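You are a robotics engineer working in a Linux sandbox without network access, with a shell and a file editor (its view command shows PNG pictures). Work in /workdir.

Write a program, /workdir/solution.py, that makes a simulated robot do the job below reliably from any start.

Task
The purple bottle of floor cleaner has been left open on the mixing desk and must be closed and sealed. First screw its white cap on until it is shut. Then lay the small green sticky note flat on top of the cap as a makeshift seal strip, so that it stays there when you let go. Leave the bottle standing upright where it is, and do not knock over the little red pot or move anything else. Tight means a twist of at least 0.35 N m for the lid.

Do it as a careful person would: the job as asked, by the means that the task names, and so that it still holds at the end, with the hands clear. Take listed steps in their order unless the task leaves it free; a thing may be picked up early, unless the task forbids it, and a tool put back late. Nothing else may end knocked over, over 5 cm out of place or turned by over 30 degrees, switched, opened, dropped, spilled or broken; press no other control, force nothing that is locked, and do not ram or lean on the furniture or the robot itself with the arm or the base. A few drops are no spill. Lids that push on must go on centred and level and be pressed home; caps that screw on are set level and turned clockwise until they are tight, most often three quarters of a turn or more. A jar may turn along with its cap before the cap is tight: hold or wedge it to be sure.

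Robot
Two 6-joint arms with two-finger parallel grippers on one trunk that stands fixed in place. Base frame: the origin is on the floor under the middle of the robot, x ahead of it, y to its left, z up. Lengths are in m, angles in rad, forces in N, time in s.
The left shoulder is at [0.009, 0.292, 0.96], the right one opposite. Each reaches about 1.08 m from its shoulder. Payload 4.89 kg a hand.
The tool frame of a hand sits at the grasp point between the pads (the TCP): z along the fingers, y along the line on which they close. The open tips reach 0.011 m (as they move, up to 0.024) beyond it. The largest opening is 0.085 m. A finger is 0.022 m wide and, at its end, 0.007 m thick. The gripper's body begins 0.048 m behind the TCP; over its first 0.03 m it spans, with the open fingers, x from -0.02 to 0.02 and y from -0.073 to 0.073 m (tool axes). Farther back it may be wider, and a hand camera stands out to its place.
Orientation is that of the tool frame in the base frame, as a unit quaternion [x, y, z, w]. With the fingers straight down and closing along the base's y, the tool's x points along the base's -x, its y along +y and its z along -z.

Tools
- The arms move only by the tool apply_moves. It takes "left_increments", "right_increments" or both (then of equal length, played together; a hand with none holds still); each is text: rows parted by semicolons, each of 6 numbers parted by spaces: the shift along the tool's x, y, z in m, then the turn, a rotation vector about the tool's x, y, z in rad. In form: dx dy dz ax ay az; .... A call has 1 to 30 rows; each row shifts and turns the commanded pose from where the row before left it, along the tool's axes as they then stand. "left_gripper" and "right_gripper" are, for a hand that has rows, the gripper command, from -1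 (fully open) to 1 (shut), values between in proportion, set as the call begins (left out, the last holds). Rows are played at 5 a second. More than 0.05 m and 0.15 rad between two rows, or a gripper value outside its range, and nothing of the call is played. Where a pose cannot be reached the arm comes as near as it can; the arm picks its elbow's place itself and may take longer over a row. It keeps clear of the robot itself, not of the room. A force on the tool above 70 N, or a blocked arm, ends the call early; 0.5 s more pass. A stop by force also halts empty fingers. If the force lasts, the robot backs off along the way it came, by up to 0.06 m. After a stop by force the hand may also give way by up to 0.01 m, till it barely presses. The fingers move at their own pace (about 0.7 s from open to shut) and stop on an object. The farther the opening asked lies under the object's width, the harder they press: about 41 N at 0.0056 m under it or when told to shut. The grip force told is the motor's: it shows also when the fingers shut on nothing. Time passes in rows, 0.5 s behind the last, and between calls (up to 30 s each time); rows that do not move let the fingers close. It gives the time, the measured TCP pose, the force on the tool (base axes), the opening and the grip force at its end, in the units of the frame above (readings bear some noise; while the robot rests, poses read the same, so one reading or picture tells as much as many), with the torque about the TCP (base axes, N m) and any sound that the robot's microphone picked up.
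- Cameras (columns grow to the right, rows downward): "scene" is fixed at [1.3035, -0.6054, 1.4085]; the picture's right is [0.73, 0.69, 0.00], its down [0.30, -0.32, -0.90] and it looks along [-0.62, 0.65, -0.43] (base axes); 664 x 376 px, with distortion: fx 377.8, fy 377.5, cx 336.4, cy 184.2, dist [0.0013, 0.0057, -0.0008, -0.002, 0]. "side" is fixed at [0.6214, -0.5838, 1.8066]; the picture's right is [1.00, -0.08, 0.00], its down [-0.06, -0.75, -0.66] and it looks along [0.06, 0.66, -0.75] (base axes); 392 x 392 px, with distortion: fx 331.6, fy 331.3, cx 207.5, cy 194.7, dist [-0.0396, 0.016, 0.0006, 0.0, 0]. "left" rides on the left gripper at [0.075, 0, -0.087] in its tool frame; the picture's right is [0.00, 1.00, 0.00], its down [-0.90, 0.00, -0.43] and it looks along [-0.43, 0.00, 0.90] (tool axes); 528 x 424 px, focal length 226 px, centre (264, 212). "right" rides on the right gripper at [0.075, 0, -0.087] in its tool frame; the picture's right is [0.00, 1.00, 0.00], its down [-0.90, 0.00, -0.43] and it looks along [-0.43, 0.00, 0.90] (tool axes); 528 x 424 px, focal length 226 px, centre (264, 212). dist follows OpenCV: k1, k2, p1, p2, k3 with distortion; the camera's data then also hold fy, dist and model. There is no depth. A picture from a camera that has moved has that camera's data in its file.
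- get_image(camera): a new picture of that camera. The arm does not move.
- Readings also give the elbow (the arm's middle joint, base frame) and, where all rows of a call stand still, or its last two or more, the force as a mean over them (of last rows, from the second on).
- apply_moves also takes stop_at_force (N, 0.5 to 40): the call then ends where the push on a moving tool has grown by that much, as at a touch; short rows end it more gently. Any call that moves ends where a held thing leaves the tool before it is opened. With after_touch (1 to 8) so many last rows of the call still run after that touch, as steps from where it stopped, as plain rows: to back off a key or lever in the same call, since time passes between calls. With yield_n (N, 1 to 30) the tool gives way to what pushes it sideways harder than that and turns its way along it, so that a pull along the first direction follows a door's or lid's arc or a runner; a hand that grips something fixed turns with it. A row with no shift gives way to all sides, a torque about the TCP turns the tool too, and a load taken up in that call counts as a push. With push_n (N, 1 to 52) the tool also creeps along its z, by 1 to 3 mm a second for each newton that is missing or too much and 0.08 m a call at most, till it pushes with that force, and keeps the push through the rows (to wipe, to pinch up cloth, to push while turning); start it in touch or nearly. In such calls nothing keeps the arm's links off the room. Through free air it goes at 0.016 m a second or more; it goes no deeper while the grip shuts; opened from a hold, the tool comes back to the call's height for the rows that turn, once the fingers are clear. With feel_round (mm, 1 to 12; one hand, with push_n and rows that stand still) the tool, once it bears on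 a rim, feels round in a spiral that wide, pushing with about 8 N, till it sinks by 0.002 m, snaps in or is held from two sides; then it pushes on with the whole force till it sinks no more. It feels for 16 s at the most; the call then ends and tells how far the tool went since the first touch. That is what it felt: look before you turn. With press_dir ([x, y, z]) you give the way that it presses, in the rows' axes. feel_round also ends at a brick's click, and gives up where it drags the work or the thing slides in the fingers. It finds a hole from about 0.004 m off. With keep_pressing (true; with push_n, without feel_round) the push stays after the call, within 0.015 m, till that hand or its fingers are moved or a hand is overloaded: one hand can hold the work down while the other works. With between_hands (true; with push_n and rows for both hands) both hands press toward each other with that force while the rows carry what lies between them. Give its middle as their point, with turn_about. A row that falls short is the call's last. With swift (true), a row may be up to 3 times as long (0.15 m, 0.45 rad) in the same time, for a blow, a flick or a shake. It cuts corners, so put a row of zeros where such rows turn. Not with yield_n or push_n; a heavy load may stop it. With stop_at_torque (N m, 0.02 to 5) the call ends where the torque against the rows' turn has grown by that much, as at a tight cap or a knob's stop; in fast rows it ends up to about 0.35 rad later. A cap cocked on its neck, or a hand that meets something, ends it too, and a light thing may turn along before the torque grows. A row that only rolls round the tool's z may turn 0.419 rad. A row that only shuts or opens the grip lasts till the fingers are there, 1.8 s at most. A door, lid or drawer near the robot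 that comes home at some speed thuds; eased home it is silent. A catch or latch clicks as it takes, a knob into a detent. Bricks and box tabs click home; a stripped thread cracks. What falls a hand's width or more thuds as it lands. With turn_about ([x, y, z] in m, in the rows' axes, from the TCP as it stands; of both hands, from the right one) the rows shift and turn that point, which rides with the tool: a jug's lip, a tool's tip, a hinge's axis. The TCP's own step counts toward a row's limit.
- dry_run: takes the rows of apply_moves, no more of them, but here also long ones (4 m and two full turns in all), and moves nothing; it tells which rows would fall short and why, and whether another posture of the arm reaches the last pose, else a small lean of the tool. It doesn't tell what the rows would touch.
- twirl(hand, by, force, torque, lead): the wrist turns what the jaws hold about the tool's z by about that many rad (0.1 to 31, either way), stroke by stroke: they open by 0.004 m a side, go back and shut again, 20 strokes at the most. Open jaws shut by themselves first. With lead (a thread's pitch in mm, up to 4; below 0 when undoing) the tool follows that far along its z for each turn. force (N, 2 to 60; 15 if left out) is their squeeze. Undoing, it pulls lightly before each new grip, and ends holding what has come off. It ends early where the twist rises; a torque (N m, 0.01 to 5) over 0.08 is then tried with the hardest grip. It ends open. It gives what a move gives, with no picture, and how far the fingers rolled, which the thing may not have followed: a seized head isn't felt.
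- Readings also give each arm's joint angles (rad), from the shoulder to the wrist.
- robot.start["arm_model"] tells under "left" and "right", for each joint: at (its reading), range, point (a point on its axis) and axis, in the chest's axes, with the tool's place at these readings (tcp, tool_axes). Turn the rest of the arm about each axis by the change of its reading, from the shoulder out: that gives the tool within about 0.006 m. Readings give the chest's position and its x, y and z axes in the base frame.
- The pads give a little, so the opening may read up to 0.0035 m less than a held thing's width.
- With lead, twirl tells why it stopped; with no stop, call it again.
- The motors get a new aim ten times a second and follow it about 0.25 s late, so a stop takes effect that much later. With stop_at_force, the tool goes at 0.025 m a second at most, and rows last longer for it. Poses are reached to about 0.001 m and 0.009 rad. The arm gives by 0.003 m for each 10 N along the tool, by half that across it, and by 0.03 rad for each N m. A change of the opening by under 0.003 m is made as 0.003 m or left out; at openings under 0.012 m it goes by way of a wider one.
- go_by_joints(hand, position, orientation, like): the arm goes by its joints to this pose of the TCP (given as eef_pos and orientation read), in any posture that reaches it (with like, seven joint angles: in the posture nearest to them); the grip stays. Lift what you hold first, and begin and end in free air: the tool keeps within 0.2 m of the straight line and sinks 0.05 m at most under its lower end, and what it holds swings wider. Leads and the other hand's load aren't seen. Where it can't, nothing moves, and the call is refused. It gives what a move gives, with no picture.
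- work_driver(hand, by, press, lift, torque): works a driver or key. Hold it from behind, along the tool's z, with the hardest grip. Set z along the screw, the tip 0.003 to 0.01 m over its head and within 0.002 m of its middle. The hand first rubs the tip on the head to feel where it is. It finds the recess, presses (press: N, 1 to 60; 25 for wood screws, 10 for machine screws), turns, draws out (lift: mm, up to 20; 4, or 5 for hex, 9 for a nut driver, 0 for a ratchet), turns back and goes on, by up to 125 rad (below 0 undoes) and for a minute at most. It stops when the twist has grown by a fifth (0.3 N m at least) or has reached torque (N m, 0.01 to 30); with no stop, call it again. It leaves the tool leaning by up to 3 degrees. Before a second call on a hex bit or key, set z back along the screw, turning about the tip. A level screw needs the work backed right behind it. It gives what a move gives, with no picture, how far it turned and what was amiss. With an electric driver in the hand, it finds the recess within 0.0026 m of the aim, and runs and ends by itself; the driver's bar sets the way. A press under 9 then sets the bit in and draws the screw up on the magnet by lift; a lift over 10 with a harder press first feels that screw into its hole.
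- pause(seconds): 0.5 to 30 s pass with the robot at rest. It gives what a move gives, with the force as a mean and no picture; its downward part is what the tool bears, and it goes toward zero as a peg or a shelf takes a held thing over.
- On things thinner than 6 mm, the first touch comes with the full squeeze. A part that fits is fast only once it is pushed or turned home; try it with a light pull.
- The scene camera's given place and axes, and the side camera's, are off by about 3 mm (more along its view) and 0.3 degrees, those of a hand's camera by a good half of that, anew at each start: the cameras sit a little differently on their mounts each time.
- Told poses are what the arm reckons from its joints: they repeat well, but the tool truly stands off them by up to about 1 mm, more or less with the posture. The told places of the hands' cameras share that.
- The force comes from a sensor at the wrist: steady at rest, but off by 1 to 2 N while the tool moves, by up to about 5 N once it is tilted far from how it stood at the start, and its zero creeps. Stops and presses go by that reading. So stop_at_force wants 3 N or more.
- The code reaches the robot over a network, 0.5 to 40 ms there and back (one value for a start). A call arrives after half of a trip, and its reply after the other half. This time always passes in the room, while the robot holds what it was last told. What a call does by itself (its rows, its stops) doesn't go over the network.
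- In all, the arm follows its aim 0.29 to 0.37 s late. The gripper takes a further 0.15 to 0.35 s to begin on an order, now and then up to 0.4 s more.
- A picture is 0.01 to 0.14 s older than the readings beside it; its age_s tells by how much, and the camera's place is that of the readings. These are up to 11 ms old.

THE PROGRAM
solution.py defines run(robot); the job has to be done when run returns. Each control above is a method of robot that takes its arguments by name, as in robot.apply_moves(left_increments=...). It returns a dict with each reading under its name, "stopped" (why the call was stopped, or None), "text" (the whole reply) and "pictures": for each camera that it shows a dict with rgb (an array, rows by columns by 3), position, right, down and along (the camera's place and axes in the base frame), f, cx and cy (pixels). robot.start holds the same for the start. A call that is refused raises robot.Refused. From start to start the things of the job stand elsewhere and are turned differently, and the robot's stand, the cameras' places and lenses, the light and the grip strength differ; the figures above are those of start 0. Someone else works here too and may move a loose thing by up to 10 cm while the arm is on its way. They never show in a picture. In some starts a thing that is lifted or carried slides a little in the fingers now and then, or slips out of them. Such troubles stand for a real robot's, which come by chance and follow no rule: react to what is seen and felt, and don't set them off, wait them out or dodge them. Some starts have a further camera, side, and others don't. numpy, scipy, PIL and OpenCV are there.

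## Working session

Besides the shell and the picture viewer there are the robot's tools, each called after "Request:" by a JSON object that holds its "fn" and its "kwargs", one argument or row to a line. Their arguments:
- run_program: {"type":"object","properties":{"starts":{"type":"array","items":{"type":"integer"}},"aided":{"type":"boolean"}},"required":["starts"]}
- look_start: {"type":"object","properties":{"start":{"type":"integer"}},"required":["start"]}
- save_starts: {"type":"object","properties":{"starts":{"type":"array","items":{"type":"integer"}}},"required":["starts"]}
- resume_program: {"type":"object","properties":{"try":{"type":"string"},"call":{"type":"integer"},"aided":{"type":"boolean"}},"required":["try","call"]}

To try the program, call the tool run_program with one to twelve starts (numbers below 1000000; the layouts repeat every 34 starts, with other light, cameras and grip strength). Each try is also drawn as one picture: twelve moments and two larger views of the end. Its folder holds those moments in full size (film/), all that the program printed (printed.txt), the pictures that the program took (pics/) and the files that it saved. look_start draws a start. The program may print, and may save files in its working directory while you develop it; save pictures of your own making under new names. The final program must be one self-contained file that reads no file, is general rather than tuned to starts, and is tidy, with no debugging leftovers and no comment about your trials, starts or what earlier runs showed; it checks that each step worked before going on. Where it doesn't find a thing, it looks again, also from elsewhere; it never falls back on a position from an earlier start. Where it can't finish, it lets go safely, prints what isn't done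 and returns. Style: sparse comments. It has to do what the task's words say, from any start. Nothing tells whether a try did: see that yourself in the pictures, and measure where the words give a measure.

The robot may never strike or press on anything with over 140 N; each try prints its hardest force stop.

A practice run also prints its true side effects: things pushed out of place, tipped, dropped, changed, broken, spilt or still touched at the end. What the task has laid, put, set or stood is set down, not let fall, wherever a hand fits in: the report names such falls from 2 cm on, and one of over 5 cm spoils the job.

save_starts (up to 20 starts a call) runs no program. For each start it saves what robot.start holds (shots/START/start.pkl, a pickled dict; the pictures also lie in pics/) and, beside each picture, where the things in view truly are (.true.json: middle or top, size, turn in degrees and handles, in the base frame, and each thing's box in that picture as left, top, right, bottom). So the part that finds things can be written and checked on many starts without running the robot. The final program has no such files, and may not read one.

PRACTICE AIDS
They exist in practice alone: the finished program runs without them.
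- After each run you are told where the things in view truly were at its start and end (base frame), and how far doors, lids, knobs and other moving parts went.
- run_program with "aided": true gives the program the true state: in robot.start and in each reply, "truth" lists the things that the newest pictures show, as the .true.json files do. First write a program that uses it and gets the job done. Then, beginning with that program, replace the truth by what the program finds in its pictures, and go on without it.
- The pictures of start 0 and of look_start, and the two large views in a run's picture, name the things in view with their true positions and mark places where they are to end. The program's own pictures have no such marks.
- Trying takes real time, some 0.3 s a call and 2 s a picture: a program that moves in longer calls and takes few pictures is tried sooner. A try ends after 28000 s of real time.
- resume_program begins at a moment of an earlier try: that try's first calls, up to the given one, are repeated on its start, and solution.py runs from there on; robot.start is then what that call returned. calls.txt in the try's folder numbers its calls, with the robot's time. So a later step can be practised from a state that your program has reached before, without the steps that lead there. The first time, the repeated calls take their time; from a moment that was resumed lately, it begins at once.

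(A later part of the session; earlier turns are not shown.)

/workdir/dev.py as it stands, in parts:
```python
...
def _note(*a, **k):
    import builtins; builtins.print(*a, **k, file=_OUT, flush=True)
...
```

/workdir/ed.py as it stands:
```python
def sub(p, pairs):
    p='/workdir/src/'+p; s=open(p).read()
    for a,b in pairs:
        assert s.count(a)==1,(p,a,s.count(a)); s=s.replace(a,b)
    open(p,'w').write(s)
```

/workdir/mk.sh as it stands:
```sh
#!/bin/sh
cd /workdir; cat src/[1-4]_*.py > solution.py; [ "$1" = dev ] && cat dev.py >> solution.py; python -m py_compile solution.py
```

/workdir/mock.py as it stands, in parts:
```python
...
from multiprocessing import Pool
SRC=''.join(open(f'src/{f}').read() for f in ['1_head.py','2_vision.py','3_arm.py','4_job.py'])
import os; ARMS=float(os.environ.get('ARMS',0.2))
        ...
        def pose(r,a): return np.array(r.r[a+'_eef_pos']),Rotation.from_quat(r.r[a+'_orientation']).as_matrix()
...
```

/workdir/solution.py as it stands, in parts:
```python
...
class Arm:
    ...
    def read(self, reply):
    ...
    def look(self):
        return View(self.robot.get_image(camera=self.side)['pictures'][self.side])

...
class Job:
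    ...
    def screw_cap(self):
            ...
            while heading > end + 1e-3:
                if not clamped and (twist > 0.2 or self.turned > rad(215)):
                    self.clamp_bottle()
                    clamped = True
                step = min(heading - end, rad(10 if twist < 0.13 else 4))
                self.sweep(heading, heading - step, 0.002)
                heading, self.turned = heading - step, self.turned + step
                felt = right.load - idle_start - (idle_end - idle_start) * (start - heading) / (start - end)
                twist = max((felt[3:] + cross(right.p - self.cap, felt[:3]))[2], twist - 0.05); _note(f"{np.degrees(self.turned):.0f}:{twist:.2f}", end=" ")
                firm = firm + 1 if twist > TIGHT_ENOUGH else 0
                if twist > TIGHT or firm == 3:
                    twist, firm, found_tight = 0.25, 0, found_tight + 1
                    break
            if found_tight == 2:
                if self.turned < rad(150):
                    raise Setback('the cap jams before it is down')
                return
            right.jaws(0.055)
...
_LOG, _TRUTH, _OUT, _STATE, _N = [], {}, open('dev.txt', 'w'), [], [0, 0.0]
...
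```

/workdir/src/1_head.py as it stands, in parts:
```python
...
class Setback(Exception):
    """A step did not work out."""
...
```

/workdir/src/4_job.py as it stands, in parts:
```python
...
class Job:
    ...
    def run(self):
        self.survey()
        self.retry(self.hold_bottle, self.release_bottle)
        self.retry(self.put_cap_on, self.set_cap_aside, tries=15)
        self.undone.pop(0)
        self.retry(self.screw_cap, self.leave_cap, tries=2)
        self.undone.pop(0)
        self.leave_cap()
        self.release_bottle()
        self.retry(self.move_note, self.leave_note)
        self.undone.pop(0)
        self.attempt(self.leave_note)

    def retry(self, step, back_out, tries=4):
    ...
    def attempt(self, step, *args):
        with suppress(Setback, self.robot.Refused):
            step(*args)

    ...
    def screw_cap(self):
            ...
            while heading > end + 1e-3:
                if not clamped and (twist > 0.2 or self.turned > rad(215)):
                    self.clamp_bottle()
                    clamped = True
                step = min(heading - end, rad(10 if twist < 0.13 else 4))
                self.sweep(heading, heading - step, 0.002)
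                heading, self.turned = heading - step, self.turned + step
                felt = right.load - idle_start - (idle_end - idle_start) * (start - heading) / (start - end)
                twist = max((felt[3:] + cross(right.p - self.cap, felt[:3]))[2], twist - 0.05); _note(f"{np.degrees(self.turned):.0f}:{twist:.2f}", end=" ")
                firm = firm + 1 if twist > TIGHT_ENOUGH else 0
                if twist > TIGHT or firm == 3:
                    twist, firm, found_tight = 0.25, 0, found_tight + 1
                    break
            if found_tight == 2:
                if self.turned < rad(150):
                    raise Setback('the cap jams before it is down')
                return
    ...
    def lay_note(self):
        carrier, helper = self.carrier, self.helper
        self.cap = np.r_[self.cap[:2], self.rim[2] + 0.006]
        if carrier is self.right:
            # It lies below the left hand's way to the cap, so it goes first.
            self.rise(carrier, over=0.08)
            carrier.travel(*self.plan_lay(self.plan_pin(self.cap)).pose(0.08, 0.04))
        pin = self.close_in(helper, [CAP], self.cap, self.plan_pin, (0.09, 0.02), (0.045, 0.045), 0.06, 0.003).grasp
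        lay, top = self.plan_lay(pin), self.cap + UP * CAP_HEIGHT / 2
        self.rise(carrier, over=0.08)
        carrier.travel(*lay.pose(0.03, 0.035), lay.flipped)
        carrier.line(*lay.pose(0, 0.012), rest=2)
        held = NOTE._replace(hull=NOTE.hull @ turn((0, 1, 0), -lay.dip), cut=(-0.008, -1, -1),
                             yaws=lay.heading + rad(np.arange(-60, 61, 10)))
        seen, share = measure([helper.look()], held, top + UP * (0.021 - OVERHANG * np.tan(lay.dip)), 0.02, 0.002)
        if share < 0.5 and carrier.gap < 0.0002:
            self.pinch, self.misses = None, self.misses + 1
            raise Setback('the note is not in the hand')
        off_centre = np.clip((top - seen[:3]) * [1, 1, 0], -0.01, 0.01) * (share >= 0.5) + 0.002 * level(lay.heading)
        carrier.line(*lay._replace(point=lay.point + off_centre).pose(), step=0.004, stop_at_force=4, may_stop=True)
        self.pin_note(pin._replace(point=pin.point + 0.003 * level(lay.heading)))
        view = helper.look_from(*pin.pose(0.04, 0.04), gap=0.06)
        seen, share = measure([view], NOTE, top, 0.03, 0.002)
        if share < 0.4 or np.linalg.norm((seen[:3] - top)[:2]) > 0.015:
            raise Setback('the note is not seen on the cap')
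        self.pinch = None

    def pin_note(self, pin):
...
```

```bash
cd /workdir && python - <<'E'
from ed import sub
sub('4_job.py',[("""        self.undone.pop(0)
        self.attempt(self.leave_note)
""",""),
("""        self.retry(self.move_note, self.leave_note)
""","""        self.retry(self.move_note, self.leave_note)
"""),
("""            raise Setback('the note is not seen on the cap')
        self.pinch = None
""","""            raise Setback('the note is not seen on the cap')
        self.attempt(helper.line, *pin.pose(0.09, 0.12))
"""),
("""; _note(f"{np.degrees(self.turned):.0f}:{twist:.2f}", end=" ")""","")])
E
sed -n 22,36p src/4_job.py; ARMS=0.17 python mock.py all 2 | cut -c1-250
```

```text
    def run(self):
        self.survey()
        self.retry(self.hold_bottle, self.release_bottle)
        self.retry(self.put_cap_on, self.set_cap_aside, tries=15)
        self.undone.pop(0)
        self.retry(self.screw_cap, self.leave_cap, tries=2)
        self.undone.pop(0)
        self.leave_cap()
        self.release_bottle()
        self.retry(self.move_note, self.leave_note)

    def retry(self, step, back_out, tries=4):
        for left in reversed(range(tries)):
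            try:
                return step()
6 0 OK ['swapped']  
68 of 68 clean 66 calls 269
```

```bash
cd /workdir && ./mk.sh && (python -m pyflakes solution.py 2>&1 | head); grep -n "_note(f\|_TRUTH\|truth\|open(\|pickle" solution.py; awk 'length>130' solution.py | wc -l; wc -l solution.py; cp -r src src_055; cat rel.py
```

```text
python3.13: No module named pyflakes
0
1041 solution.py
import sys,re,glob,json
END={'038_start65':(31,-169),'038_start63':(59,106),'038_start64':(29,-2),'038_start41':(25,179),'038_start42':(69,27),'038_start50':(23,-9),'039_start63':(66,107),'039_start64':(57,20),'039_start41':(61,-154),'039_start42':(14,-3),'039_start50':(43,10)}
for d in sorted(sum((glob.glob(f'runs/{a}*') for a in sys.argv[1:]),[])):
    T=open(d+'/dev.txt').read()
    if 'screw_cap' not in T or ' y' not in T: continue
    a=T.index('> screw_cap'); S=T[a:]; b=S.find('> leave_cap'); 
    ys=[(int(m[1]),int(m[2])) for m in re.finditer(r'cap\d q.* y(-?\d+) b(-?\d+)\.0',S)]
    e=END.get(d[5:]) or ys[-1]
    rel=lambda p:((ys[0][0]-ys[0][1])-(p[0]-p[1])+20)%360-20
    pairs=[(rel((int(m[3]),int(m[4]))),m[1],m[2]) for m in re.finditer(r'(\d+):(-?\d\.\d\d) +(?:z-?\d+ )*\d+ c\d+ cap1 q.* y(-?\d+) b(-?\d+)\.0',S[:b])]
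    print(d[5:],'rel',rel(e),'last',re.findall(r'\d+:-?\d\.\d\d',S[:b])[-4:],[p for p in pairs if p[0]>225])
```

Request:
{"fn": "run_program", "kwargs": {
  "starts": [210,231,204,206,213,217,232,205,207,208,209,211]
}}

```text
start 210: the program ran to its end; ended at 343 s after 221 calls; force stops 0; side effects: none; picture: runs/055_start210/film.png
truly, at the start (base frame, m): cleaner bottle middle [0.689, 0.031, 0.968], turned 127.0 degrees; sticky note middle [0.735, 0.113, 0.894], turned -45.0 degrees; lid middle [0.962, -0.141, 0.853], turned -45.0 degrees; computer keyboard middle [0.572, 0.294, 0.851], turned -45.0 degrees; desk mat middle [0.633, 0.261, 0.842], turned -45.0 degrees; earplug pot middle [0.735, 0.113, 0.869], turned -45.0 degrees
truly, at the end (base frame, m): cleaner bottle middle [0.689, 0.031, 0.968], turned 131.0 degrees; sticky note middle [0.688, 0.031, 1.096], turned -4.0 degrees; lid middle [0.689, 0.031, 1.083], turned 47.0 degrees; earplug pot middle [0.736, 0.114, 0.869], turned -45.0 degrees; reverb fader middle [0.833, 0.318, 0.956], slid to 0.0249 (shut 0.0, open 0.085); backing fader middle [0.82, 0.344, 0.961], slid to 0.0351 (shut 0.0, open 0.085); desk mat middle [0.633, 0.261, 0.842], turned -45.0 degrees; master fader middle [0.863, 0.309, 0.964], slid to 0.0419 (shut 0.0, open 0.085); vocal fader middle [0.805, 0.367, 0.964], slid to 0.0419 (shut 0.0, open 0.085); pad fader middle [0.783, 0.384, 0.962], slid to 0.0377 (shut 0.0, open 0.085); controller rewind button middle [0.885, 0.275, 0.956], slid to -0.0 (shut 0.0, open 0.003); computer keyboard middle [0.572, 0.294, 0.851], turned -45.0 degrees; keys fader middle [0.76, 0.4, 0.959], slid to 0.0317 (shut 0.0, open 0.085); controller stop button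 middle [0.905, 0.255, 0.956], slid to -0.0 (shut 0.0, open 0.003); guitar fader middle [0.741, 0.42, 0.96], slid to 0.0334 (shut 0.0, open 0.085); controller play button middle [0.925, 0.236, 0.956], slid to -0.0 (shut 0.0, open 0.003)
truly, parts that move: reverb fader slides from 0 (shut) to 85 (open) mm: 25.5 at the start, 24.9 to 25.5 on the way, 24.9 at the end; backing fader slides from 0 (shut) to 85 (open) mm: 35.7 at the start, 35.1 to 35.7 on the way, 35.1 at the end; pad fader slides from 0 (shut) to 85 (open) mm: 38.2 at the start, 37.7 to 38.2 on the way, 37.7 at the end; keys fader slides from 0 (shut) to 85 (open) mm: 32.3 at the start, 31.7 to 32.3 on the way, 31.7 at the end; vocal fader slides from 0 (shut) to 85 (open) mm: 42.5 at the start, 41.9 to 42.5 on the way, 41.9 at the end; guitar fader slides from 0 (shut) to 85 (open) mm: 34 at the start, 33.4 to 34 on the way, 33.4 at the end; master fader slides from 0 (shut) to 85 (open) mm: 42.5 at the start, 41.9 to 42.5 on the way, 41.9 at the end; bass fader slides from 0 (shut) to 85 (open) mm: 42.5 at the start, 41.9 to 42.5 on the way, 41.9 at the end
The cap is tight and the note lies on it.

start 231: the program ran to its end; ended at 364 s after 225 calls; force stops 0; side effects: none; picture: runs/055_start231/film.png
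truly, at the start (base frame, m): cleaner bottle middle [0.472, -0.484, 0.968], turned -168.0 degrees; sticky note middle [0.55, -0.39, 0.894], turned -90.0 degrees; lid middle [0.53, -0.73, 0.853], turned -90.0 degrees; computer keyboard middle [0.562, -0.147, 0.851], turned -90.0 degrees; computer mouse middle [0.57, 0.12, 0.861], turned -90.0 degrees; desk mat middle [0.582, -0.213, 0.842], turned -90.0 degrees; earplug pot middle [0.55, -0.39, 0.869], turned -90.0 degrees
truly, at the end (base frame, m): cleaner bottle middle [0.47, -0.487, 0.968], turned -175.0 degrees; sticky note middle [0.469, -0.487, 1.096], turned -69.0 degrees; lid middle [0.47, -0.487, 1.083], turned -2.0 degrees; earplug pot middle [0.55, -0.39, 0.869], turned -91.0 degrees; desk mat middle [0.582, -0.213, 0.842], turned -90.0 degrees; reverb fader middle [0.764, -0.315, 0.956], slid to 0.0249 (shut 0.0, open 0.085); master fader middle [0.778, -0.343, 0.964], slid to 0.0419 (shut 0.0, open 0.085); backing fader middle [0.773, -0.288, 0.961], slid to 0.0351 (shut 0.0, open 0.085); computer keyboard middle [0.562, -0.147, 0.851], turned -90.0 degrees; controller rewind button middle [0.77, -0.382, 0.956], slid to -0.0 (shut 0.0, open 0.003); controller stop button middle [0.77, -0.41, 0.956], slid to -0.0 (shut 0.0, open 0.003); vocal fader middle [0.778, -0.26, 0.964], slid to 0.0419 (shut 0.0, open 0.085); controller play button middle [0.77, -0.438, 0.956], slid to -0.0 (shut 0.0, open 0.003); pad fader middle [0.775, -0.233, 0.962], slid to 0.0376 (shut 0.0, open 0.085)
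truly, parts that move: reverb fader slides from 0 (shut) to 85 (open) mm: 25.5 at the start, 24.9 to 25.5 on the way, 24.9 at the end; controller rewind button slides from 0 (shut) to 3 (open) mm: -0 at the start, -0 to -0 on the way, -0 at the end; master fader slides from 0 (shut) to 85 (open) mm: 42.5 at the start, 41.9 to 42.5 on the way, 41.9 at the end; backing fader slides from 0 (shut) to 85 (open) mm: 35.7 at the start, 35.1 to 35.7 on the way, 35.1 at the end; controller stop button slides from 0 (shut) to 3 (open) mm: -0 at the start, -0 to -0 on the way, -0 at the end; controller play button slides from 0 (shut) to 3 (open) mm: -0 at the start, -0 to -0 on the way, -0 at the end; vocal fader slides from 0 (shut) to 85 (open) mm: 42.5 at the start, 41.9 to 42.5 on the way, 41.9 at the end; pad fader slides from 0 (shut) to 85 (open) mm: 38.2 at the start, 37.6 to 38.2 on the way, 37.6 at the end
The cap is tight and the note lies on it.

start 204: the program ran to its end; ended at 367 s after 238 calls; force stops 0; side effects: none; picture: runs/055_start204/film.png
truly, at the start (base frame, m): cleaner bottle middle [0.987, 0.062, 0.968], turned 92.0 degrees; sticky note middle [0.806, 0.113, 0.894], turned -45.0 degrees; lid middle [1.032, -0.141, 0.853], turned -45.0 degrees
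truly, at the end (base frame, m): cleaner bottle middle [0.984, 0.062, 0.968], turned 116.0 degrees; sticky note middle [0.98, 0.061, 1.096], turned -31.0 degrees; lid middle [0.984, 0.062, 1.083], turned 65.0 degrees; controller stop button middle [0.976, 0.255, 0.956], slid to -0.0 (shut 0.0, open 0.003); controller rewind button middle [0.956, 0.275, 0.956], slid to -0.0 (shut 0.0, open 0.003); controller play button middle [0.996, 0.235, 0.956], slid to -0.0 (shut 0.0, open 0.003); master fader middle [0.934, 0.308, 0.964], slid to 0.0418 (shut 0.0, open 0.085); jog wheel middle [1.025, 0.269, 0.986], turned to 0.0 degrees (shut 0.0, open 270.0); controller record button middle [1.016, 0.215, 0.956], slid to -0.0 (shut 0.0, open 0.003); reverb fader middle [0.904, 0.318, 0.956], slid to 0.0248 (shut 0.0, open 0.085); backing fader middle [0.891, 0.343, 0.961], slid to 0.035 (shut 0.0, open 0.085); controller loop button middle [1.035, 0.318, 1.007], slid to -0.0 (shut 0.0, open 0.003); controller click button middle [1.054, 0.298, 1.007], slid to -0.0 (shut 0.0, open 0.003); master mute button middle [0.984, 0.359, 1.003], slid to -0.0 (shut 0.0, open 0.003); controller bounce button middle [1.074, 0.278, 1.007], slid to -0.0 (shut 0.0, open 0.003); vocal fader middle [0.876, 0.367, 0.964], slid to 0.0418 (shut 0.0, open 0.085)
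truly, parts that move: controller stop button slides from 0 (shut) to 3 (open) mm: -0 at the start, -0 to -0 on the way, -0 at the end; controller rewind button slides from 0 (shut) to 3 (open) mm: -0 at the start, -0 to -0 on the way, -0 at the end; controller play button slides from 0 (shut) to 3 (open) mm: -0 at the start, -0 to -0 on the way, -0 at the end; master fader slides from 0 (shut) to 85 (open) mm: 42.5 at the start, 41.8 to 42.5 on the way, 41.8 at the end; controller record button slides from 0 (shut) to 3 (open) mm: -0 at the start, -0 to -0 on the way, -0 at the end; jog wheel turns from 0 (shut) to 270 (open) degrees: 0 at the start, 0 to 0 on the way, 0 at the end; reverb fader slides from 0 (shut) to 85 (open) mm: 25.5 at the start, 24.8 to 25.5 on the way, 24.8 at the end; backing fader slides from 0 (shut) to 85 (open) mm: 35.7 at the start, 35 to 35.7 on the way, 35 at the end
The cap is tight and the note lies on it.

start 206: the program ran to its end; ended at 465 s after 329 calls; force stops 0; side effects: none; picture: runs/055_start206/film.png
truly, at the start (base frame, m): cleaner bottle middle [1.015, 0.039, 0.968], turned 40.0 degrees; sticky note middle [0.806, 0.113, 0.894], turned -45.0 degrees; lid middle [1.032, -0.141, 0.853], turned -45.0 degrees
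truly, at the end (base frame, m): cleaner bottle middle [1.024, 0.033, 0.968], turned -11.0 degrees; sticky note middle [1.023, 0.032, 1.096], turned -26.0 degrees; lid middle [1.024, 0.033, 1.083], turned 11.0 degrees; controller record button middle [1.016, 0.216, 0.956], slid to -0.0 (shut 0.0, open 0.003); controller play button middle [0.996, 0.236, 0.956], slid to -0.0 (shut 0.0, open 0.003); controller stop button middle [0.976, 0.256, 0.956], slid to -0.0 (shut 0.0, open 0.003); jog wheel middle [1.025, 0.269, 0.986], turned to 0.0 degrees (shut 0.0, open 270.0); controller rewind button middle [0.956, 0.275, 0.956], slid to -0.0 (shut 0.0, open 0.003); master fader middle [0.934, 0.309, 0.964], slid to 0.0416 (shut 0.0, open 0.085); controller bounce button middle [1.074, 0.279, 1.007], slid to -0.0 (shut 0.0, open 0.003); controller click button middle [1.054, 0.299, 1.007], slid to -0.0 (shut 0.0, open 0.003); controller loop button middle [1.034, 0.318, 1.007], slid to -0.0 (shut 0.0, open 0.003); reverb fader middle [0.904, 0.318, 0.956], slid to 0.0246 (shut 0.0, open 0.085); controller undo button middle [1.092, 0.297, 1.023], slid to -0.0 (shut 0.0, open 0.003); controller mark button middle [1.072, 0.317, 1.023], slid to -0.0 (shut 0.0, open 0.003); controller save button middle [1.053, 0.337, 1.023], slid to -0.0 (shut 0.0, open 0.003)
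truly, parts that move: controller play button slides from 0 (shut) to 3 (open) mm: -0 at the start, -0 to -0 on the way, -0 at the end; controller record button slides from 0 (shut) to 3 (open) mm: -0 at the start, -0 to -0 on the way, -0 at the end; controller stop button slides from 0 (shut) to 3 (open) mm: -0 at the start, -0 to -0 on the way, -0 at the end; jog wheel turns from 0 (shut) to 270 (open) degrees: 0 at the start, 0 to 0 on the way, 0 at the end; controller rewind button slides from 0 (shut) to 3 (open) mm: -0 at the start, -0 to -0 on the way, -0 at the end; master fader slides from 0 (shut) to 85 (open) mm: 42.5 at the start, 41.6 to 42.5 on the way, 41.6 at the end; controller click button slides from 0 (shut) to 3 (open) mm: -0 at the start, -0 to -0 on the way, -0 at the end; controller bounce button slides from 0 (shut) to 3 (open) mm: -0 at the start, -0 to -0 on the way, -0 at the end
The cap is tight and the note lies on it.

start 213: the program ran to its end; ended at 283 s after 188 calls; force stops 0; side effects: none; picture: runs/055_start213/film.png
truly, at the start (base frame, m): cleaner bottle middle [0.794, 0.025, 0.968], turned 70.0 degrees; sticky note middle [0.735, 0.113, 0.894], turned -45.0 degrees; lid middle [0.962, -0.141, 0.853], turned -45.0 degrees
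truly, at the end (base frame, m): cleaner bottle middle [0.795, 0.025, 0.968], turned 69.0 degrees; sticky note middle [0.792, 0.025, 1.096], turned -35.0 degrees; lid middle [0.795, 0.025, 1.084], turned 53.0 degrees; earplug pot middle [0.736, 0.113, 0.869], turned -45.0 degrees; reverb fader middle [0.834, 0.318, 0.956], slid to 0.025 (shut 0.0, open 0.085); master fader middle [0.863, 0.308, 0.965], slid to 0.042 (shut 0.0, open 0.085); backing fader middle [0.82, 0.343, 0.961], slid to 0.0352 (shut 0.0, open 0.085); controller rewind button middle [0.886, 0.275, 0.956], slid to -0.0 (shut 0.0, open 0.003); controller stop button middle [0.905, 0.255, 0.956], slid to -0.0 (shut 0.0, open 0.003); vocal fader middle [0.805, 0.367, 0.965], slid to 0.042 (shut 0.0, open 0.085); controller play button middle [0.925, 0.235, 0.956], slid to -0.0 (shut 0.0, open 0.003); pad fader middle [0.783, 0.384, 0.962], slid to 0.0378 (shut 0.0, open 0.085); controller record button middle [0.945, 0.215, 0.956], slid to -0.0 (shut 0.0, open 0.003); keys fader middle [0.76, 0.399, 0.959], slid to 0.0318 (shut 0.0, open 0.085); jog wheel middle [0.955, 0.269, 0.986], turned to 0.0 degrees (shut 0.0, open 270.0); desk mat middle [0.633, 0.261, 0.842], turned -45.0 degrees
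truly, parts that move: reverb fader slides from 0 (shut) to 85 (open) mm: 25.5 at the start, 25 to 25.5 on the way, 25 at the end; master fader slides from 0 (shut) to 85 (open) mm: 42.5 at the start, 42 to 42.5 on the way, 42 at the end; backing fader slides from 0 (shut) to 85 (open) mm: 35.7 at the start, 35.2 to 35.7 on the way, 35.2 at the end; controller rewind button slides from 0 (shut) to 3 (open) mm: -0 at the start, -0 to -0 on the way, -0 at the end; controller stop button slides from 0 (shut) to 3 (open) mm: -0 at the start, -0 to -0 on the way, -0 at the end; vocal fader slides from 0 (shut) to 85 (open) mm: 42.5 at the start, 42 to 42.5 on the way, 42 at the end; controller play button slides from 0 (shut) to 3 (open) mm: -0 at the start, -0 to -0 on the way, -0 at the end; pad fader slides from 0 (shut) to 85 (open) mm: 38.2 at the start, 37.8 to 38.2 on the way, 37.8 at the end
The cap is tight and the note lies on it.

start 217: the program ran to its end; ended at 308 s after 200 calls; force stops 0; side effects: none; picture: runs/055_start217/film.png
truly, at the start (base frame, m): cleaner bottle middle [0.795, 0.026, 0.968], turned 52.0 degrees; sticky note middle [0.735, 0.113, 0.894], turned -45.0 degrees; lid middle [0.962, -0.141, 0.853], turned -45.0 degrees; computer keyboard middle [0.572, 0.294, 0.851], turned -45.0 degrees; desk mat middle [0.633, 0.261, 0.842], turned -45.0 degrees
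truly, at the end (base frame, m): cleaner bottle middle [0.791, 0.027, 0.968], turned 51.0 degrees; sticky note middle [0.789, 0.026, 1.096], turned -36.0 degrees; lid middle [0.791, 0.027, 1.084], turned 53.0 degrees; earplug pot middle [0.734, 0.115, 0.869], turned -45.0 degrees; reverb fader middle [0.833, 0.318, 0.956], slid to 0.0249 (shut 0.0, open 0.085); master fader middle [0.863, 0.309, 0.965], slid to 0.0419 (shut 0.0, open 0.085); backing fader middle [0.82, 0.344, 0.961], slid to 0.0351 (shut 0.0, open 0.085); controller rewind button middle [0.885, 0.275, 0.956], slid to -0.0 (shut 0.0, open 0.003); controller stop button middle [0.905, 0.255, 0.956], slid to -0.0 (shut 0.0, open 0.003); vocal fader middle [0.805, 0.367, 0.965], slid to 0.0419 (shut 0.0, open 0.085); pad fader middle [0.783, 0.384, 0.962], slid to 0.0377 (shut 0.0, open 0.085); controller play button middle [0.925, 0.236, 0.956], slid to -0.0 (shut 0.0, open 0.003); keys fader middle [0.76, 0.4, 0.959], slid to 0.0317 (shut 0.0, open 0.085); controller record button middle [0.945, 0.216, 0.956], slid to -0.0 (shut 0.0, open 0.003); jog wheel middle [0.954, 0.269, 0.986], turned to 0.0 degrees (shut 0.0, open 270.0); desk mat middle [0.632, 0.261, 0.842], turned -45.0 degrees
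truly, parts that move: reverb fader slides from 0 (shut) to 85 (open) mm: 25.5 at the start, 24.9 to 25.5 on the way, 24.9 at the end; master fader slides from 0 (shut) to 85 (open) mm: 42.5 at the start, 41.9 to 42.5 on the way, 41.9 at the end; controller rewind button slides from 0 (shut) to 3 (open) mm: -0 at the start, -0 to -0 on the way, -0 at the end; backing fader slides from 0 (shut) to 85 (open) mm: 35.7 at the start, 35.1 to 35.7 on the way, 35.1 at the end; controller stop button slides from 0 (shut) to 3 (open) mm: -0 at the start, -0 to -0 on the way, -0 at the end; vocal fader slides from 0 (shut) to 85 (open) mm: 42.5 at the start, 41.9 to 42.5 on the way, 41.9 at the end; controller play button slides from 0 (shut) to 3 (open) mm: -0 at the start, -0 to -0 on the way, -0 at the end; pad fader slides from 0 (shut) to 85 (open) mm: 38.2 at the start, 37.7 to 38.2 on the way, 37.7 at the end
The cap is tight and the note lies on it.

start 232: the program ran to its end; ended at 291 s after 196 calls; force stops 0; side effects: none; picture: runs/055_start232/film.png
truly, at the start (base frame, m): cleaner bottle middle [0.832, -0.003, 0.968], turned -45.0 degrees; sticky note middle [0.771, 0.078, 0.894], turned -45.0 degrees; lid middle [0.997, -0.176, 0.853], turned -45.0 degrees
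truly, at the end (base frame, m): cleaner bottle middle [0.833, -0.002, 0.968], turned -44.0 degrees; sticky note middle [0.832, -0.003, 1.096], turned -36.0 degrees; lid middle [0.833, -0.002, 1.084], turned 60.0 degrees; earplug pot middle [0.771, 0.078, 0.869], turned -45.0 degrees; reverb fader middle [0.869, 0.283, 0.956], slid to 0.025 (shut 0.0, open 0.085); master fader middle [0.899, 0.273, 0.965], slid to 0.042 (shut 0.0, open 0.085); backing fader middle [0.856, 0.308, 0.961], slid to 0.0352 (shut 0.0, open 0.085); controller rewind button middle [0.921, 0.24, 0.956], slid to -0.0 (shut 0.0, open 0.003); controller stop button middle [0.941, 0.22, 0.956], slid to -0.0 (shut 0.0, open 0.003); vocal fader middle [0.84, 0.332, 0.965], slid to 0.042 (shut 0.0, open 0.085); pad fader middle [0.818, 0.349, 0.962], slid to 0.0378 (shut 0.0, open 0.085); controller play button middle [0.96, 0.2, 0.956], slid to -0.0 (shut 0.0, open 0.003); keys fader middle [0.795, 0.364, 0.959], slid to 0.0318 (shut 0.0, open 0.085); controller record button middle [0.98, 0.18, 0.956], slid to -0.0 (shut 0.0, open 0.003); jog wheel middle [0.99, 0.234, 0.986], turned to 0.0 degrees (shut 0.0, open 270.0); guitar fader middle [0.777, 0.385, 0.96], slid to 0.0335 (shut 0.0, open 0.085)
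truly, parts that move: reverb fader slides from 0 (shut) to 85 (open) mm: 25.5 at the start, 25 to 25.5 on the way, 25 at the end; master fader slides from 0 (shut) to 85 (open) mm: 42.5 at the start, 42 to 42.5 on the way, 42 at the end; backing fader slides from 0 (shut) to 85 (open) mm: 35.7 at the start, 35.2 to 35.7 on the way, 35.2 at the end; controller rewind button slides from 0 (shut) to 3 (open) mm: -0 at the start, -0 to -0 on the way, -0 at the end; controller stop button slides from 0 (shut) to 3 (open) mm: -0 at the start, -0 to -0 on the way, -0 at the end; vocal fader slides from 0 (shut) to 85 (open) mm: 42.5 at the start, 42 to 42.5 on the way, 42 at the end; pad fader slides from 0 (shut) to 85 (open) mm: 38.2 at the start, 37.8 to 38.2 on the way, 37.8 at the end; controller play button slides from 0 (shut) to 3 (open) mm: -0 at the start, -0 to -0 on the way, -0 at the end
The cap is tight and the note lies on it.

start 205: the program ran to its end; ended at 281 s after 188 calls; force stops 0; side effects: none; picture: runs/055_start205/film.png
truly, at the start (base frame, m): cleaner bottle middle [0.871, 0.058, 0.968], turned 61.0 degrees; sticky note middle [0.7, 0.149, 0.894], turned -45.0 degrees; lid middle [0.926, -0.106, 0.853], turned -45.0 degrees
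truly, at the end (base frame, m): cleaner bottle middle [0.869, 0.059, 0.968], turned 60.0 degrees; sticky note middle [0.866, 0.058, 1.096], turned -31.0 degrees; lid middle [0.869, 0.059, 1.084], turned 55.0 degrees; controller stop button middle [0.87, 0.291, 0.956], slid to -0.0 (shut 0.0, open 0.003); controller play button middle [0.89, 0.271, 0.956], slid to -0.0 (shut 0.0, open 0.003); controller rewind button middle [0.85, 0.31, 0.956], slid to -0.0 (shut 0.0, open 0.003); controller record button middle [0.91, 0.251, 0.956], slid to -0.0 (shut 0.0, open 0.003); master fader middle [0.828, 0.344, 0.965], slid to 0.042 (shut 0.0, open 0.085); jog wheel middle [0.919, 0.305, 0.986], turned to 0.0 degrees (shut 0.0, open 270.0); reverb fader middle [0.798, 0.353, 0.956], slid to 0.025 (shut 0.0, open 0.085); earplug pot middle [0.699, 0.149, 0.869], turned -45.0 degrees; backing fader middle [0.785, 0.379, 0.961], slid to 0.0352 (shut 0.0, open 0.085); controller loop button middle [0.928, 0.353, 1.007], slid to -0.0 (shut 0.0, open 0.003); controller click button middle [0.948, 0.334, 1.007], slid to -0.0 (shut 0.0, open 0.003); controller bounce button middle [0.968, 0.314, 1.007], slid to -0.0 (shut 0.0, open 0.003); master mute button middle [0.878, 0.394, 1.003], slid to -0.0 (shut 0.0, open 0.003)
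truly, parts that move: controller play button slides from 0 (shut) to 3 (open) mm: -0 at the start, -0 to -0 on the way, -0 at the end; controller stop button slides from 0 (shut) to 3 (open) mm: -0 at the start, -0 to -0 on the way, -0 at the end; controller record button slides from 0 (shut) to 3 (open) mm: -0 at the start, -0 to -0 on the way, -0 at the end; controller rewind button slides from 0 (shut) to 3 (open) mm: -0 at the start, -0 to -0 on the way, -0 at the end; jog wheel turns from 0 (shut) to 270 (open) degrees: 0 at the start, 0 to 0 on the way, 0 at the end; master fader slides from 0 (shut) to 85 (open) mm: 42.5 at the start, 42 to 42.5 on the way, 42 at the end; reverb fader slides from 0 (shut) to 85 (open) mm: 25.5 at the start, 25 to 25.5 on the way, 25 at the end; controller click button slides from 0 (shut) to 3 (open) mm: -0 at the start, -0 to -0 on the way, -0 at the end
The cap is tight and the note lies on it.

start 207: the program ran to its end; ended at 316 s after 204 calls; force stops 0; side effects: none; picture: runs/055_start207/film.png
truly, at the start (base frame, m): cleaner bottle middle [0.804, 0.019, 0.968], turned -143.0 degrees; sticky note middle [0.735, 0.113, 0.894], turned -45.0 degrees; lid middle [0.962, -0.141, 0.853], turned -45.0 degrees
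truly, at the end (base frame, m): cleaner bottle middle [0.796, 0.019, 0.968], turned -168.0 degrees; sticky note middle [0.798, 0.021, 1.096], turned -38.0 degrees; lid middle [0.796, 0.019, 1.084], turned 34.0 degrees; earplug pot middle [0.734, 0.114, 0.869], turned -45.0 degrees; reverb fader middle [0.834, 0.318, 0.956], slid to 0.0249 (shut 0.0, open 0.085); master fader middle [0.863, 0.308, 0.964], slid to 0.0419 (shut 0.0, open 0.085); controller rewind button middle [0.886, 0.275, 0.956], slid to -0.0 (shut 0.0, open 0.003); backing fader middle [0.82, 0.343, 0.961], slid to 0.0351 (shut 0.0, open 0.085); controller stop button middle [0.905, 0.255, 0.956], slid to -0.0 (shut 0.0, open 0.003); vocal fader middle [0.805, 0.367, 0.964], slid to 0.0419 (shut 0.0, open 0.085); controller play button middle [0.925, 0.235, 0.956], slid to -0.0 (shut 0.0, open 0.003); pad fader middle [0.783, 0.384, 0.962], slid to 0.0377 (shut 0.0, open 0.085); controller record button middle [0.945, 0.215, 0.956], slid to -0.0 (shut 0.0, open 0.003); keys fader middle [0.76, 0.399, 0.959], slid to 0.0317 (shut 0.0, open 0.085); jog wheel middle [0.955, 0.269, 0.986], turned to 0.0 degrees (shut 0.0, open 270.0); desk mat middle [0.632, 0.261, 0.842], turned -45.0 degrees
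truly, parts that move: reverb fader slides from 0 (shut) to 85 (open) mm: 25.5 at the start, 24.9 to 25.5 on the way, 24.9 at the end; master fader slides from 0 (shut) to 85 (open) mm: 42.5 at the start, 41.9 to 42.5 on the way, 41.9 at the end; controller rewind button slides from 0 (shut) to 3 (open) mm: -0 at the start, -0 to -0 on the way, -0 at the end; backing fader slides from 0 (shut) to 85 (open) mm: 35.7 at the start, 35.1 to 35.7 on the way, 35.1 at the end; controller stop button slides from 0 (shut) to 3 (open) mm: -0 at the start, -0 to -0 on the way, -0 at the end; vocal fader slides from 0 (shut) to 85 (open) mm: 42.5 at the start, 41.9 to 42.5 on the way, 41.9 at the end; controller play button slides from 0 (shut) to 3 (open) mm: -0 at the start, -0 to -0 on the way, -0 at the end; pad fader slides from 0 (shut) to 85 (open) mm: 38.2 at the start, 37.7 to 38.2 on the way, 37.7 at the end
The cap is tight and the note lies on it.

start 208: the program ran to its end; ended at 350 s after 207 calls; force stops 0; side effects: none; picture: runs/055_start208/film.png
truly, at the start (base frame, m): cleaner bottle middle [0.805, 0.083, 0.968], turned -6.0 degrees; sticky note middle [0.7, 0.148, 0.894], turned -45.0 degrees; lid middle [0.926, -0.106, 0.853], turned -45.0 degrees; computer keyboard middle [0.537, 0.329, 0.851], turned -45.0 degrees; guitar fader middle [0.706, 0.455, 0.96], slid to 0.034 (shut 0.0, open 0.085); keys fader middle [0.725, 0.435, 0.96], slid to 0.0323 (shut 0.0, open 0.085); room fader middle [0.669, 0.495, 0.961], slid to 0.0357 (shut 0.0, open 0.085); bass fader middle [0.692, 0.48, 0.965], slid to 0.0425 (shut 0.0, open 0.085); overhead fader middle [0.648, 0.514, 0.96], slid to 0.034 (shut 0.0, open 0.085); pad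 fader middle [0.748, 0.419, 0.963], slid to 0.0382 (shut 0.0, open 0.085); tom fader middle [0.631, 0.536, 0.963], slid to 0.0382 (shut 0.0, open 0.085); desk mat middle [0.597, 0.296, 0.842], turned -45.0 degrees; vocal fader middle [0.77, 0.402, 0.965], slid to 0.0425 (shut 0.0, open 0.085); hat fader middle [0.604, 0.548, 0.956], slid to 0.0255 (shut 0.0, open 0.085); backing fader middle [0.785, 0.379, 0.961], slid to 0.0357 (shut 0.0, open 0.085); reverb fader middle [0.799, 0.353, 0.956], slid to 0.0255 (shut 0.0, open 0.085)
truly, at the end (base frame, m): cleaner bottle middle [0.808, 0.08, 0.968], turned -26.0 degrees; sticky note middle [0.805, 0.079, 1.096], turned -32.0 degrees; lid middle [0.808, 0.08, 1.084], turned 35.0 degrees; reverb fader middle [0.798, 0.353, 0.956], slid to 0.0249 (shut 0.0, open 0.085); master fader middle [0.828, 0.344, 0.964], slid to 0.0419 (shut 0.0, open 0.085); earplug pot middle [0.7, 0.149, 0.869], turned -45.0 degrees; controller rewind button middle [0.85, 0.31, 0.956], slid to -0.0 (shut 0.0, open 0.003); controller stop button middle [0.87, 0.29, 0.956], slid to -0.0 (shut 0.0, open 0.003); backing fader middle [0.785, 0.379, 0.961], slid to 0.0351 (shut 0.0, open 0.085); controller play button middle [0.89, 0.271, 0.956], slid to -0.0 (shut 0.0, open 0.003); vocal fader middle [0.77, 0.402, 0.964], slid to 0.0419 (shut 0.0, open 0.085); controller record button middle [0.91, 0.251, 0.956], slid to -0.0 (shut 0.0, open 0.003); jog wheel middle [0.919, 0.304, 0.986], turned to 0.0 degrees (shut 0.0, open 270.0); pad fader middle [0.748, 0.419, 0.962], slid to 0.0376 (shut 0.0, open 0.085); master mute button middle [0.878, 0.394, 1.003], slid to -0.0 (shut 0.0, open 0.003); reverb mute button middle [0.859, 0.413, 1.003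], slid to -0.0 (shut 0.0, open 0.003)
truly, parts that move: guitar fader slides from 0 (shut) to 85 (open) mm: 34 at the start, 33.4 to 34 on the way, 33.4 at the end; keys fader slides from 0 (shut) to 85 (open) mm: 32.3 at the start, 31.7 to 32.3 on the way, 31.7 at the end; room fader slides from 0 (shut) to 85 (open) mm: 35.7 at the start, 35.1 to 35.7 on the way, 35.1 at the end; bass fader slides from 0 (shut) to 85 (open) mm: 42.5 at the start, 41.9 to 42.5 on the way, 41.9 at the end; overhead fader slides from 0 (shut) to 85 (open) mm: 34 at the start, 33.4 to 34 on the way, 33.4 at the end; pad fader slides from 0 (shut) to 85 (open) mm: 38.2 at the start, 37.6 to 38.2 on the way, 37.6 at the end; tom fader slides from 0 (shut) to 85 (open) mm: 38.2 at the start, 37.7 to 38.2 on the way, 37.7 at the end; vocal fader slides from 0 (shut) to 85 (open) mm: 42.5 at the start, 41.9 to 42.5 on the way, 41.9 at the end
The cap is tight and the note lies on it.

start 209: the program ran to its end; ended at 316 s after 191 calls; force stops 0; side effects: none; picture: runs/055_start209/film.png
truly, at the start (base frame, m): cleaner bottle middle [0.897, -0.051, 0.968], turned -115.0 degrees; sticky note middle [0.735, 0.113, 0.894], turned -45.0 degrees; lid middle [0.962, -0.141, 0.853], turned -45.0 degrees; computer keyboard middle [0.572, 0.294, 0.851], turned -45.0 degrees
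truly, at the end (base frame, m): cleaner bottle middle [0.896, -0.048, 0.968], turned -113.0 degrees; sticky note middle [0.897, -0.048, 1.096], turned -37.0 degrees; lid middle [0.896, -0.048, 1.084], turned 53.0 degrees; earplug pot middle [0.736, 0.113, 0.869], turned -45.0 degrees; controller record button middle [0.945, 0.216, 0.956], slid to -0.0 (shut 0.0, open 0.003); controller play button middle [0.925, 0.236, 0.956], slid to -0.0 (shut 0.0, open 0.003); controller stop button middle [0.905, 0.255, 0.956], slid to -0.0 (shut 0.0, open 0.003); controller rewind button middle [0.885, 0.275, 0.956], slid to -0.0 (shut 0.0, open 0.003); jog wheel middle [0.954, 0.269, 0.986], turned to 0.0 degrees (shut 0.0, open 270.0); master fader middle [0.863, 0.309, 0.965], slid to 0.0419 (shut 0.0, open 0.085); reverb fader middle [0.833, 0.318, 0.956], slid to 0.0249 (shut 0.0, open 0.085); controller bounce button middle [1.003, 0.279, 1.007], slid to -0.0 (shut 0.0, open 0.003); controller click button middle [0.984, 0.298, 1.007], slid to -0.0 (shut 0.0, open 0.003); controller loop button middle [0.964, 0.318, 1.007], slid to -0.0 (shut 0.0, open 0.003); backing fader middle [0.82, 0.344, 0.961], slid to 0.0351 (shut 0.0, open 0.085); master mute button middle [0.913, 0.359, 1.003], slid to -0.0 (shut 0.0, open 0.003)
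truly, parts that move: controller record button slides from 0 (shut) to 3 (open) mm: -0 at the start, -0 to -0 on the way, -0 at the end; controller play button slides from 0 (shut) to 3 (open) mm: -0 at the start, -0 to -0 on the way, -0 at the end; controller stop button slides from 0 (shut) to 3 (open) mm: -0 at the start, -0 to -0 on the way, -0 at the end; controller rewind button slides from 0 (shut) to 3 (open) mm: -0 at the start, -0 to -0 on the way, -0 at the end; jog wheel turns from 0 (shut) to 270 (open) degrees: 0 at the start, 0 to 0 on the way, 0 at the end; master fader slides from 0 (shut) to 85 (open) mm: 42.5 at the start, 41.9 to 42.5 on the way, 41.9 at the end; reverb fader slides from 0 (shut) to 85 (open) mm: 25.5 at the start, 24.9 to 25.5 on the way, 24.9 at the end; controller bounce button slides from 0 (shut) to 3 (open) mm: -0 at the start, -0 to -0 on the way, -0 at the end
The cap is tight and the note lies on it.

start 211: the program ran to its end; ended at 326 s after 209 calls; force stops 0; side effects: none; picture: runs/055_start211/film.png
truly, at the start (base frame, m): cleaner bottle middle [0.895, 0.163, 0.968], turned -146.0 degrees; sticky note middle [0.806, 0.113, 0.894], turned -45.0 degrees; lid middle [1.032, -0.141, 0.853], turned -45.0 degrees; computer keyboard middle [0.643, 0.293, 0.851], turned -45.0 degrees; desk mat middle [0.704, 0.261, 0.842], turned -45.0 degrees; overhead fader middle [0.754, 0.478, 0.96], slid to 0.034 (shut 0.0, open 0.085); hat fader middle [0.71, 0.512, 0.956], slid to 0.0255 (shut 0.0, open 0.085); room fader middle [0.775, 0.46, 0.961], slid to 0.0357 (shut 0.0, open 0.085); tom fader middle [0.737, 0.5, 0.963], slid to 0.0382 (shut 0.0, open 0.085); bass fader middle [0.798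, 0.445, 0.965], slid to 0.0425 (shut 0.0, open 0.085); guitar fader middle [0.813, 0.42, 0.96], slid to 0.034 (shut 0.0, open 0.085); computer mouse middle [0.46, 0.488, 0.861], turned -45.0 degrees; snare fader middle [0.698, 0.539, 0.963], slid to 0.0382 (shut 0.0, open 0.085); keys fader middle [0.831, 0.4, 0.96], slid to 0.0323 (shut 0.0, open 0.085); kick fader middle [0.677, 0.557, 0.961], slid to 0.0357 (shut 0.0, open 0.085); pad fader middle [0.854, 0.384, 0.963], slid to 0.0382 (shut 0.0, open 0.085)
truly, at the end (base frame, m): cleaner bottle middle [0.895, 0.163, 0.968], turned -173.0 degrees; sticky note middle [0.891, 0.162, 1.096], turned -24.0 degrees; lid middle [0.896, 0.163, 1.083], turned 31.0 degrees; backing fader middle [0.891, 0.343, 0.961], slid to 0.0351 (shut 0.0, open 0.085); vocal fader middle [0.876, 0.367, 0.965], slid to 0.0419 (shut 0.0, open 0.085); pad fader middle [0.854, 0.384, 0.962], slid to 0.0377 (shut 0.0, open 0.085); reverb fader middle [0.904, 0.318, 0.956], slid to 0.0249 (shut 0.0, open 0.085); keys fader middle [0.831, 0.399, 0.959], slid to 0.0317 (shut 0.0, open 0.085); master fader middle [0.934, 0.308, 0.965], slid to 0.0419 (shut 0.0, open 0.085); guitar fader middle [0.812, 0.42, 0.96], slid to 0.0334 (shut 0.0, open 0.085); vocal mute button middle [0.926, 0.417, 1.003], slid to -0.0 (shut 0.0, open 0.003); backing mute button middle [0.945, 0.397, 1.003], slid to -0.0 (shut 0.0, open 0.003); controller rewind button middle [0.956, 0.275, 0.956], slid to -0.0 (shut 0.0, open 0.003); bass fader middle [0.798, 0.445, 0.965], slid to 0.0419 (shut 0.0, open 0.085); pad mute button middle [0.906, 0.436, 1.003], slid to -0.0 (shut 0.0, open 0.003); reverb mute button middle [0.965, 0.378, 1.003], slid to -0.0 (shut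 0.0, open 0.003)
truly, parts that move: overhead fader slides from 0 (shut) to 85 (open) mm: 34 at the start, 33.5 to 34 on the way, 33.5 at the end; hat fader slides from 0 (shut) to 85 (open) mm: 25.5 at the start, 25 to 25.5 on the way, 25 at the end; room fader slides from 0 (shut) to 85 (open) mm: 35.7 at the start, 35.2 to 35.7 on the way, 35.2 at the end; tom fader slides from 0 (shut) to 85 (open) mm: 38.2 at the start, 37.7 to 38.2 on the way, 37.7 at the end; bass fader slides from 0 (shut) to 85 (open) mm: 42.5 at the start, 41.9 to 42.5 on the way, 41.9 at the end; guitar fader slides from 0 (shut) to 85 (open) mm: 34 at the start, 33.4 to 34 on the way, 33.4 at the end; snare fader slides from 0 (shut) to 85 (open) mm: 38.2 at the start, 37.7 to 38.2 on the way, 37.7 at the end; keys fader slides from 0 (shut) to 85 (open) mm: 32.3 at the start, 31.7 to 32.3 on the way, 31.7 at the end
The cap is tight and the note lies on it.
```

View /workdir/runs/055_start206/film.png

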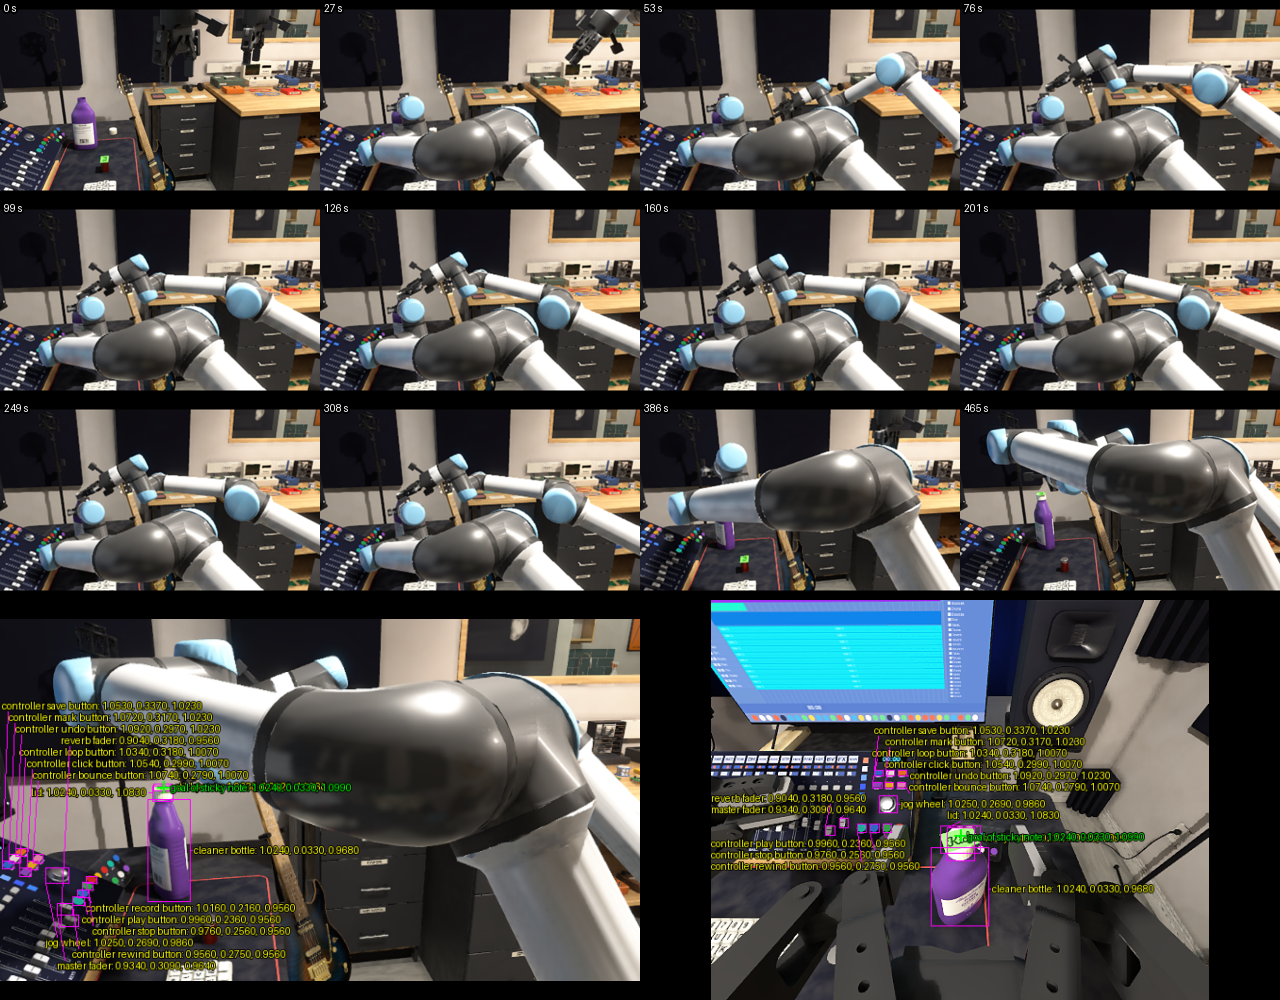

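```bash
cd /workdir; ls runs/055_start206/pics | sed 's/^[0-9]*_//' | sort | uniq -c; cat runs/055_start*/printed.txt | sort | uniq -c; python - <<'E'
import cv2,glob,numpy as np
ims=[]
for d in sorted(glob.glob('runs/055_*')):
    f=sorted(glob.glob(d+'/pics/*.png'))[-1]; a=cv2.imread(f)[90:330,144:384].copy()
    cv2.putText(a,d[-3:],(4,18),0,0.6,(0,255,255),2); ims.append(a)
cv2.imwrite('v/k.png',np.vstack([np.hstack(ims[:6]),np.hstack(ims[6:])]))
E
```

```text
      8 left.json
      8 left.png
     37 right.json
     37 right.png
      1 scene.json
      1 scene.png
      1 side.json
      1 side.png
     12 The cap is tight and the note lies on it.
```

View /workdir/v/k.png

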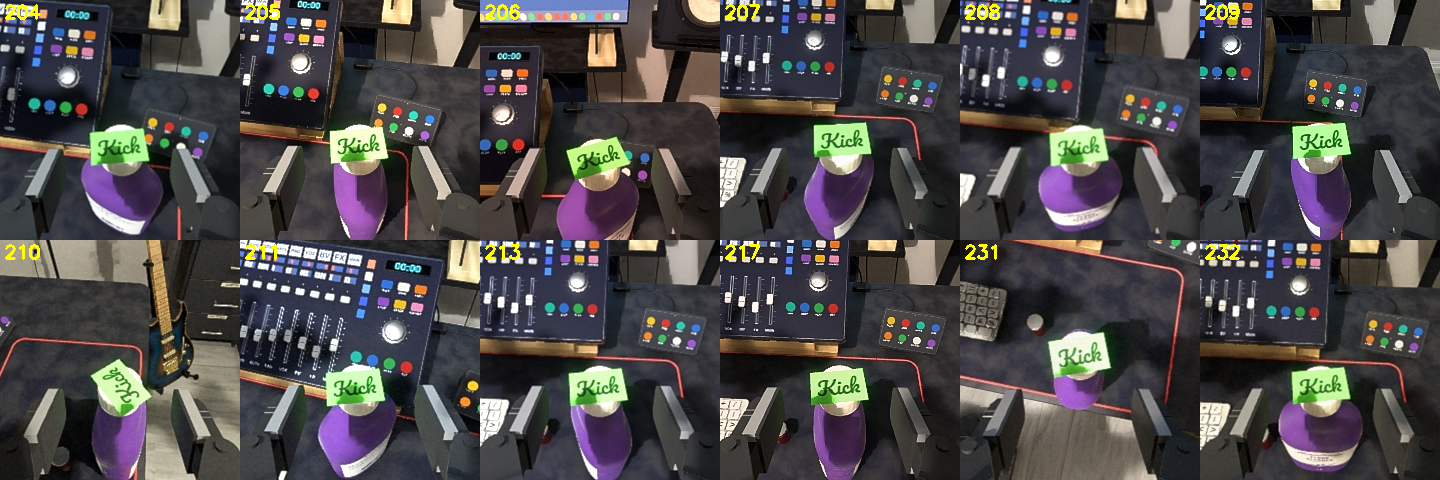

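```bash
cd /workdir && ./mk.sh dev && python - <<'E'
s=open('solution.py').read()
old="twist - 0.05)\n"
assert s.count(old)==1
s=s.replace(old,'twist - 0.05); _note(f"{np.degrees(self.turned):.0f}:{twist:.2f}", end=" ")\n')
s+='''
_lc = Job.leave_cap
def _leave(j):
    _lc(j); j.right.look(); _note('LID', _TRUTH.get('lid'), _TRUTH['cleaner bottle']['yaw'])
Job.leave_cap = _leave
Job.move_note = lambda j: None
'''
open('solution.py','w').write(s)
E
python -m py_compile solution.py
```

```text
(no output)
```

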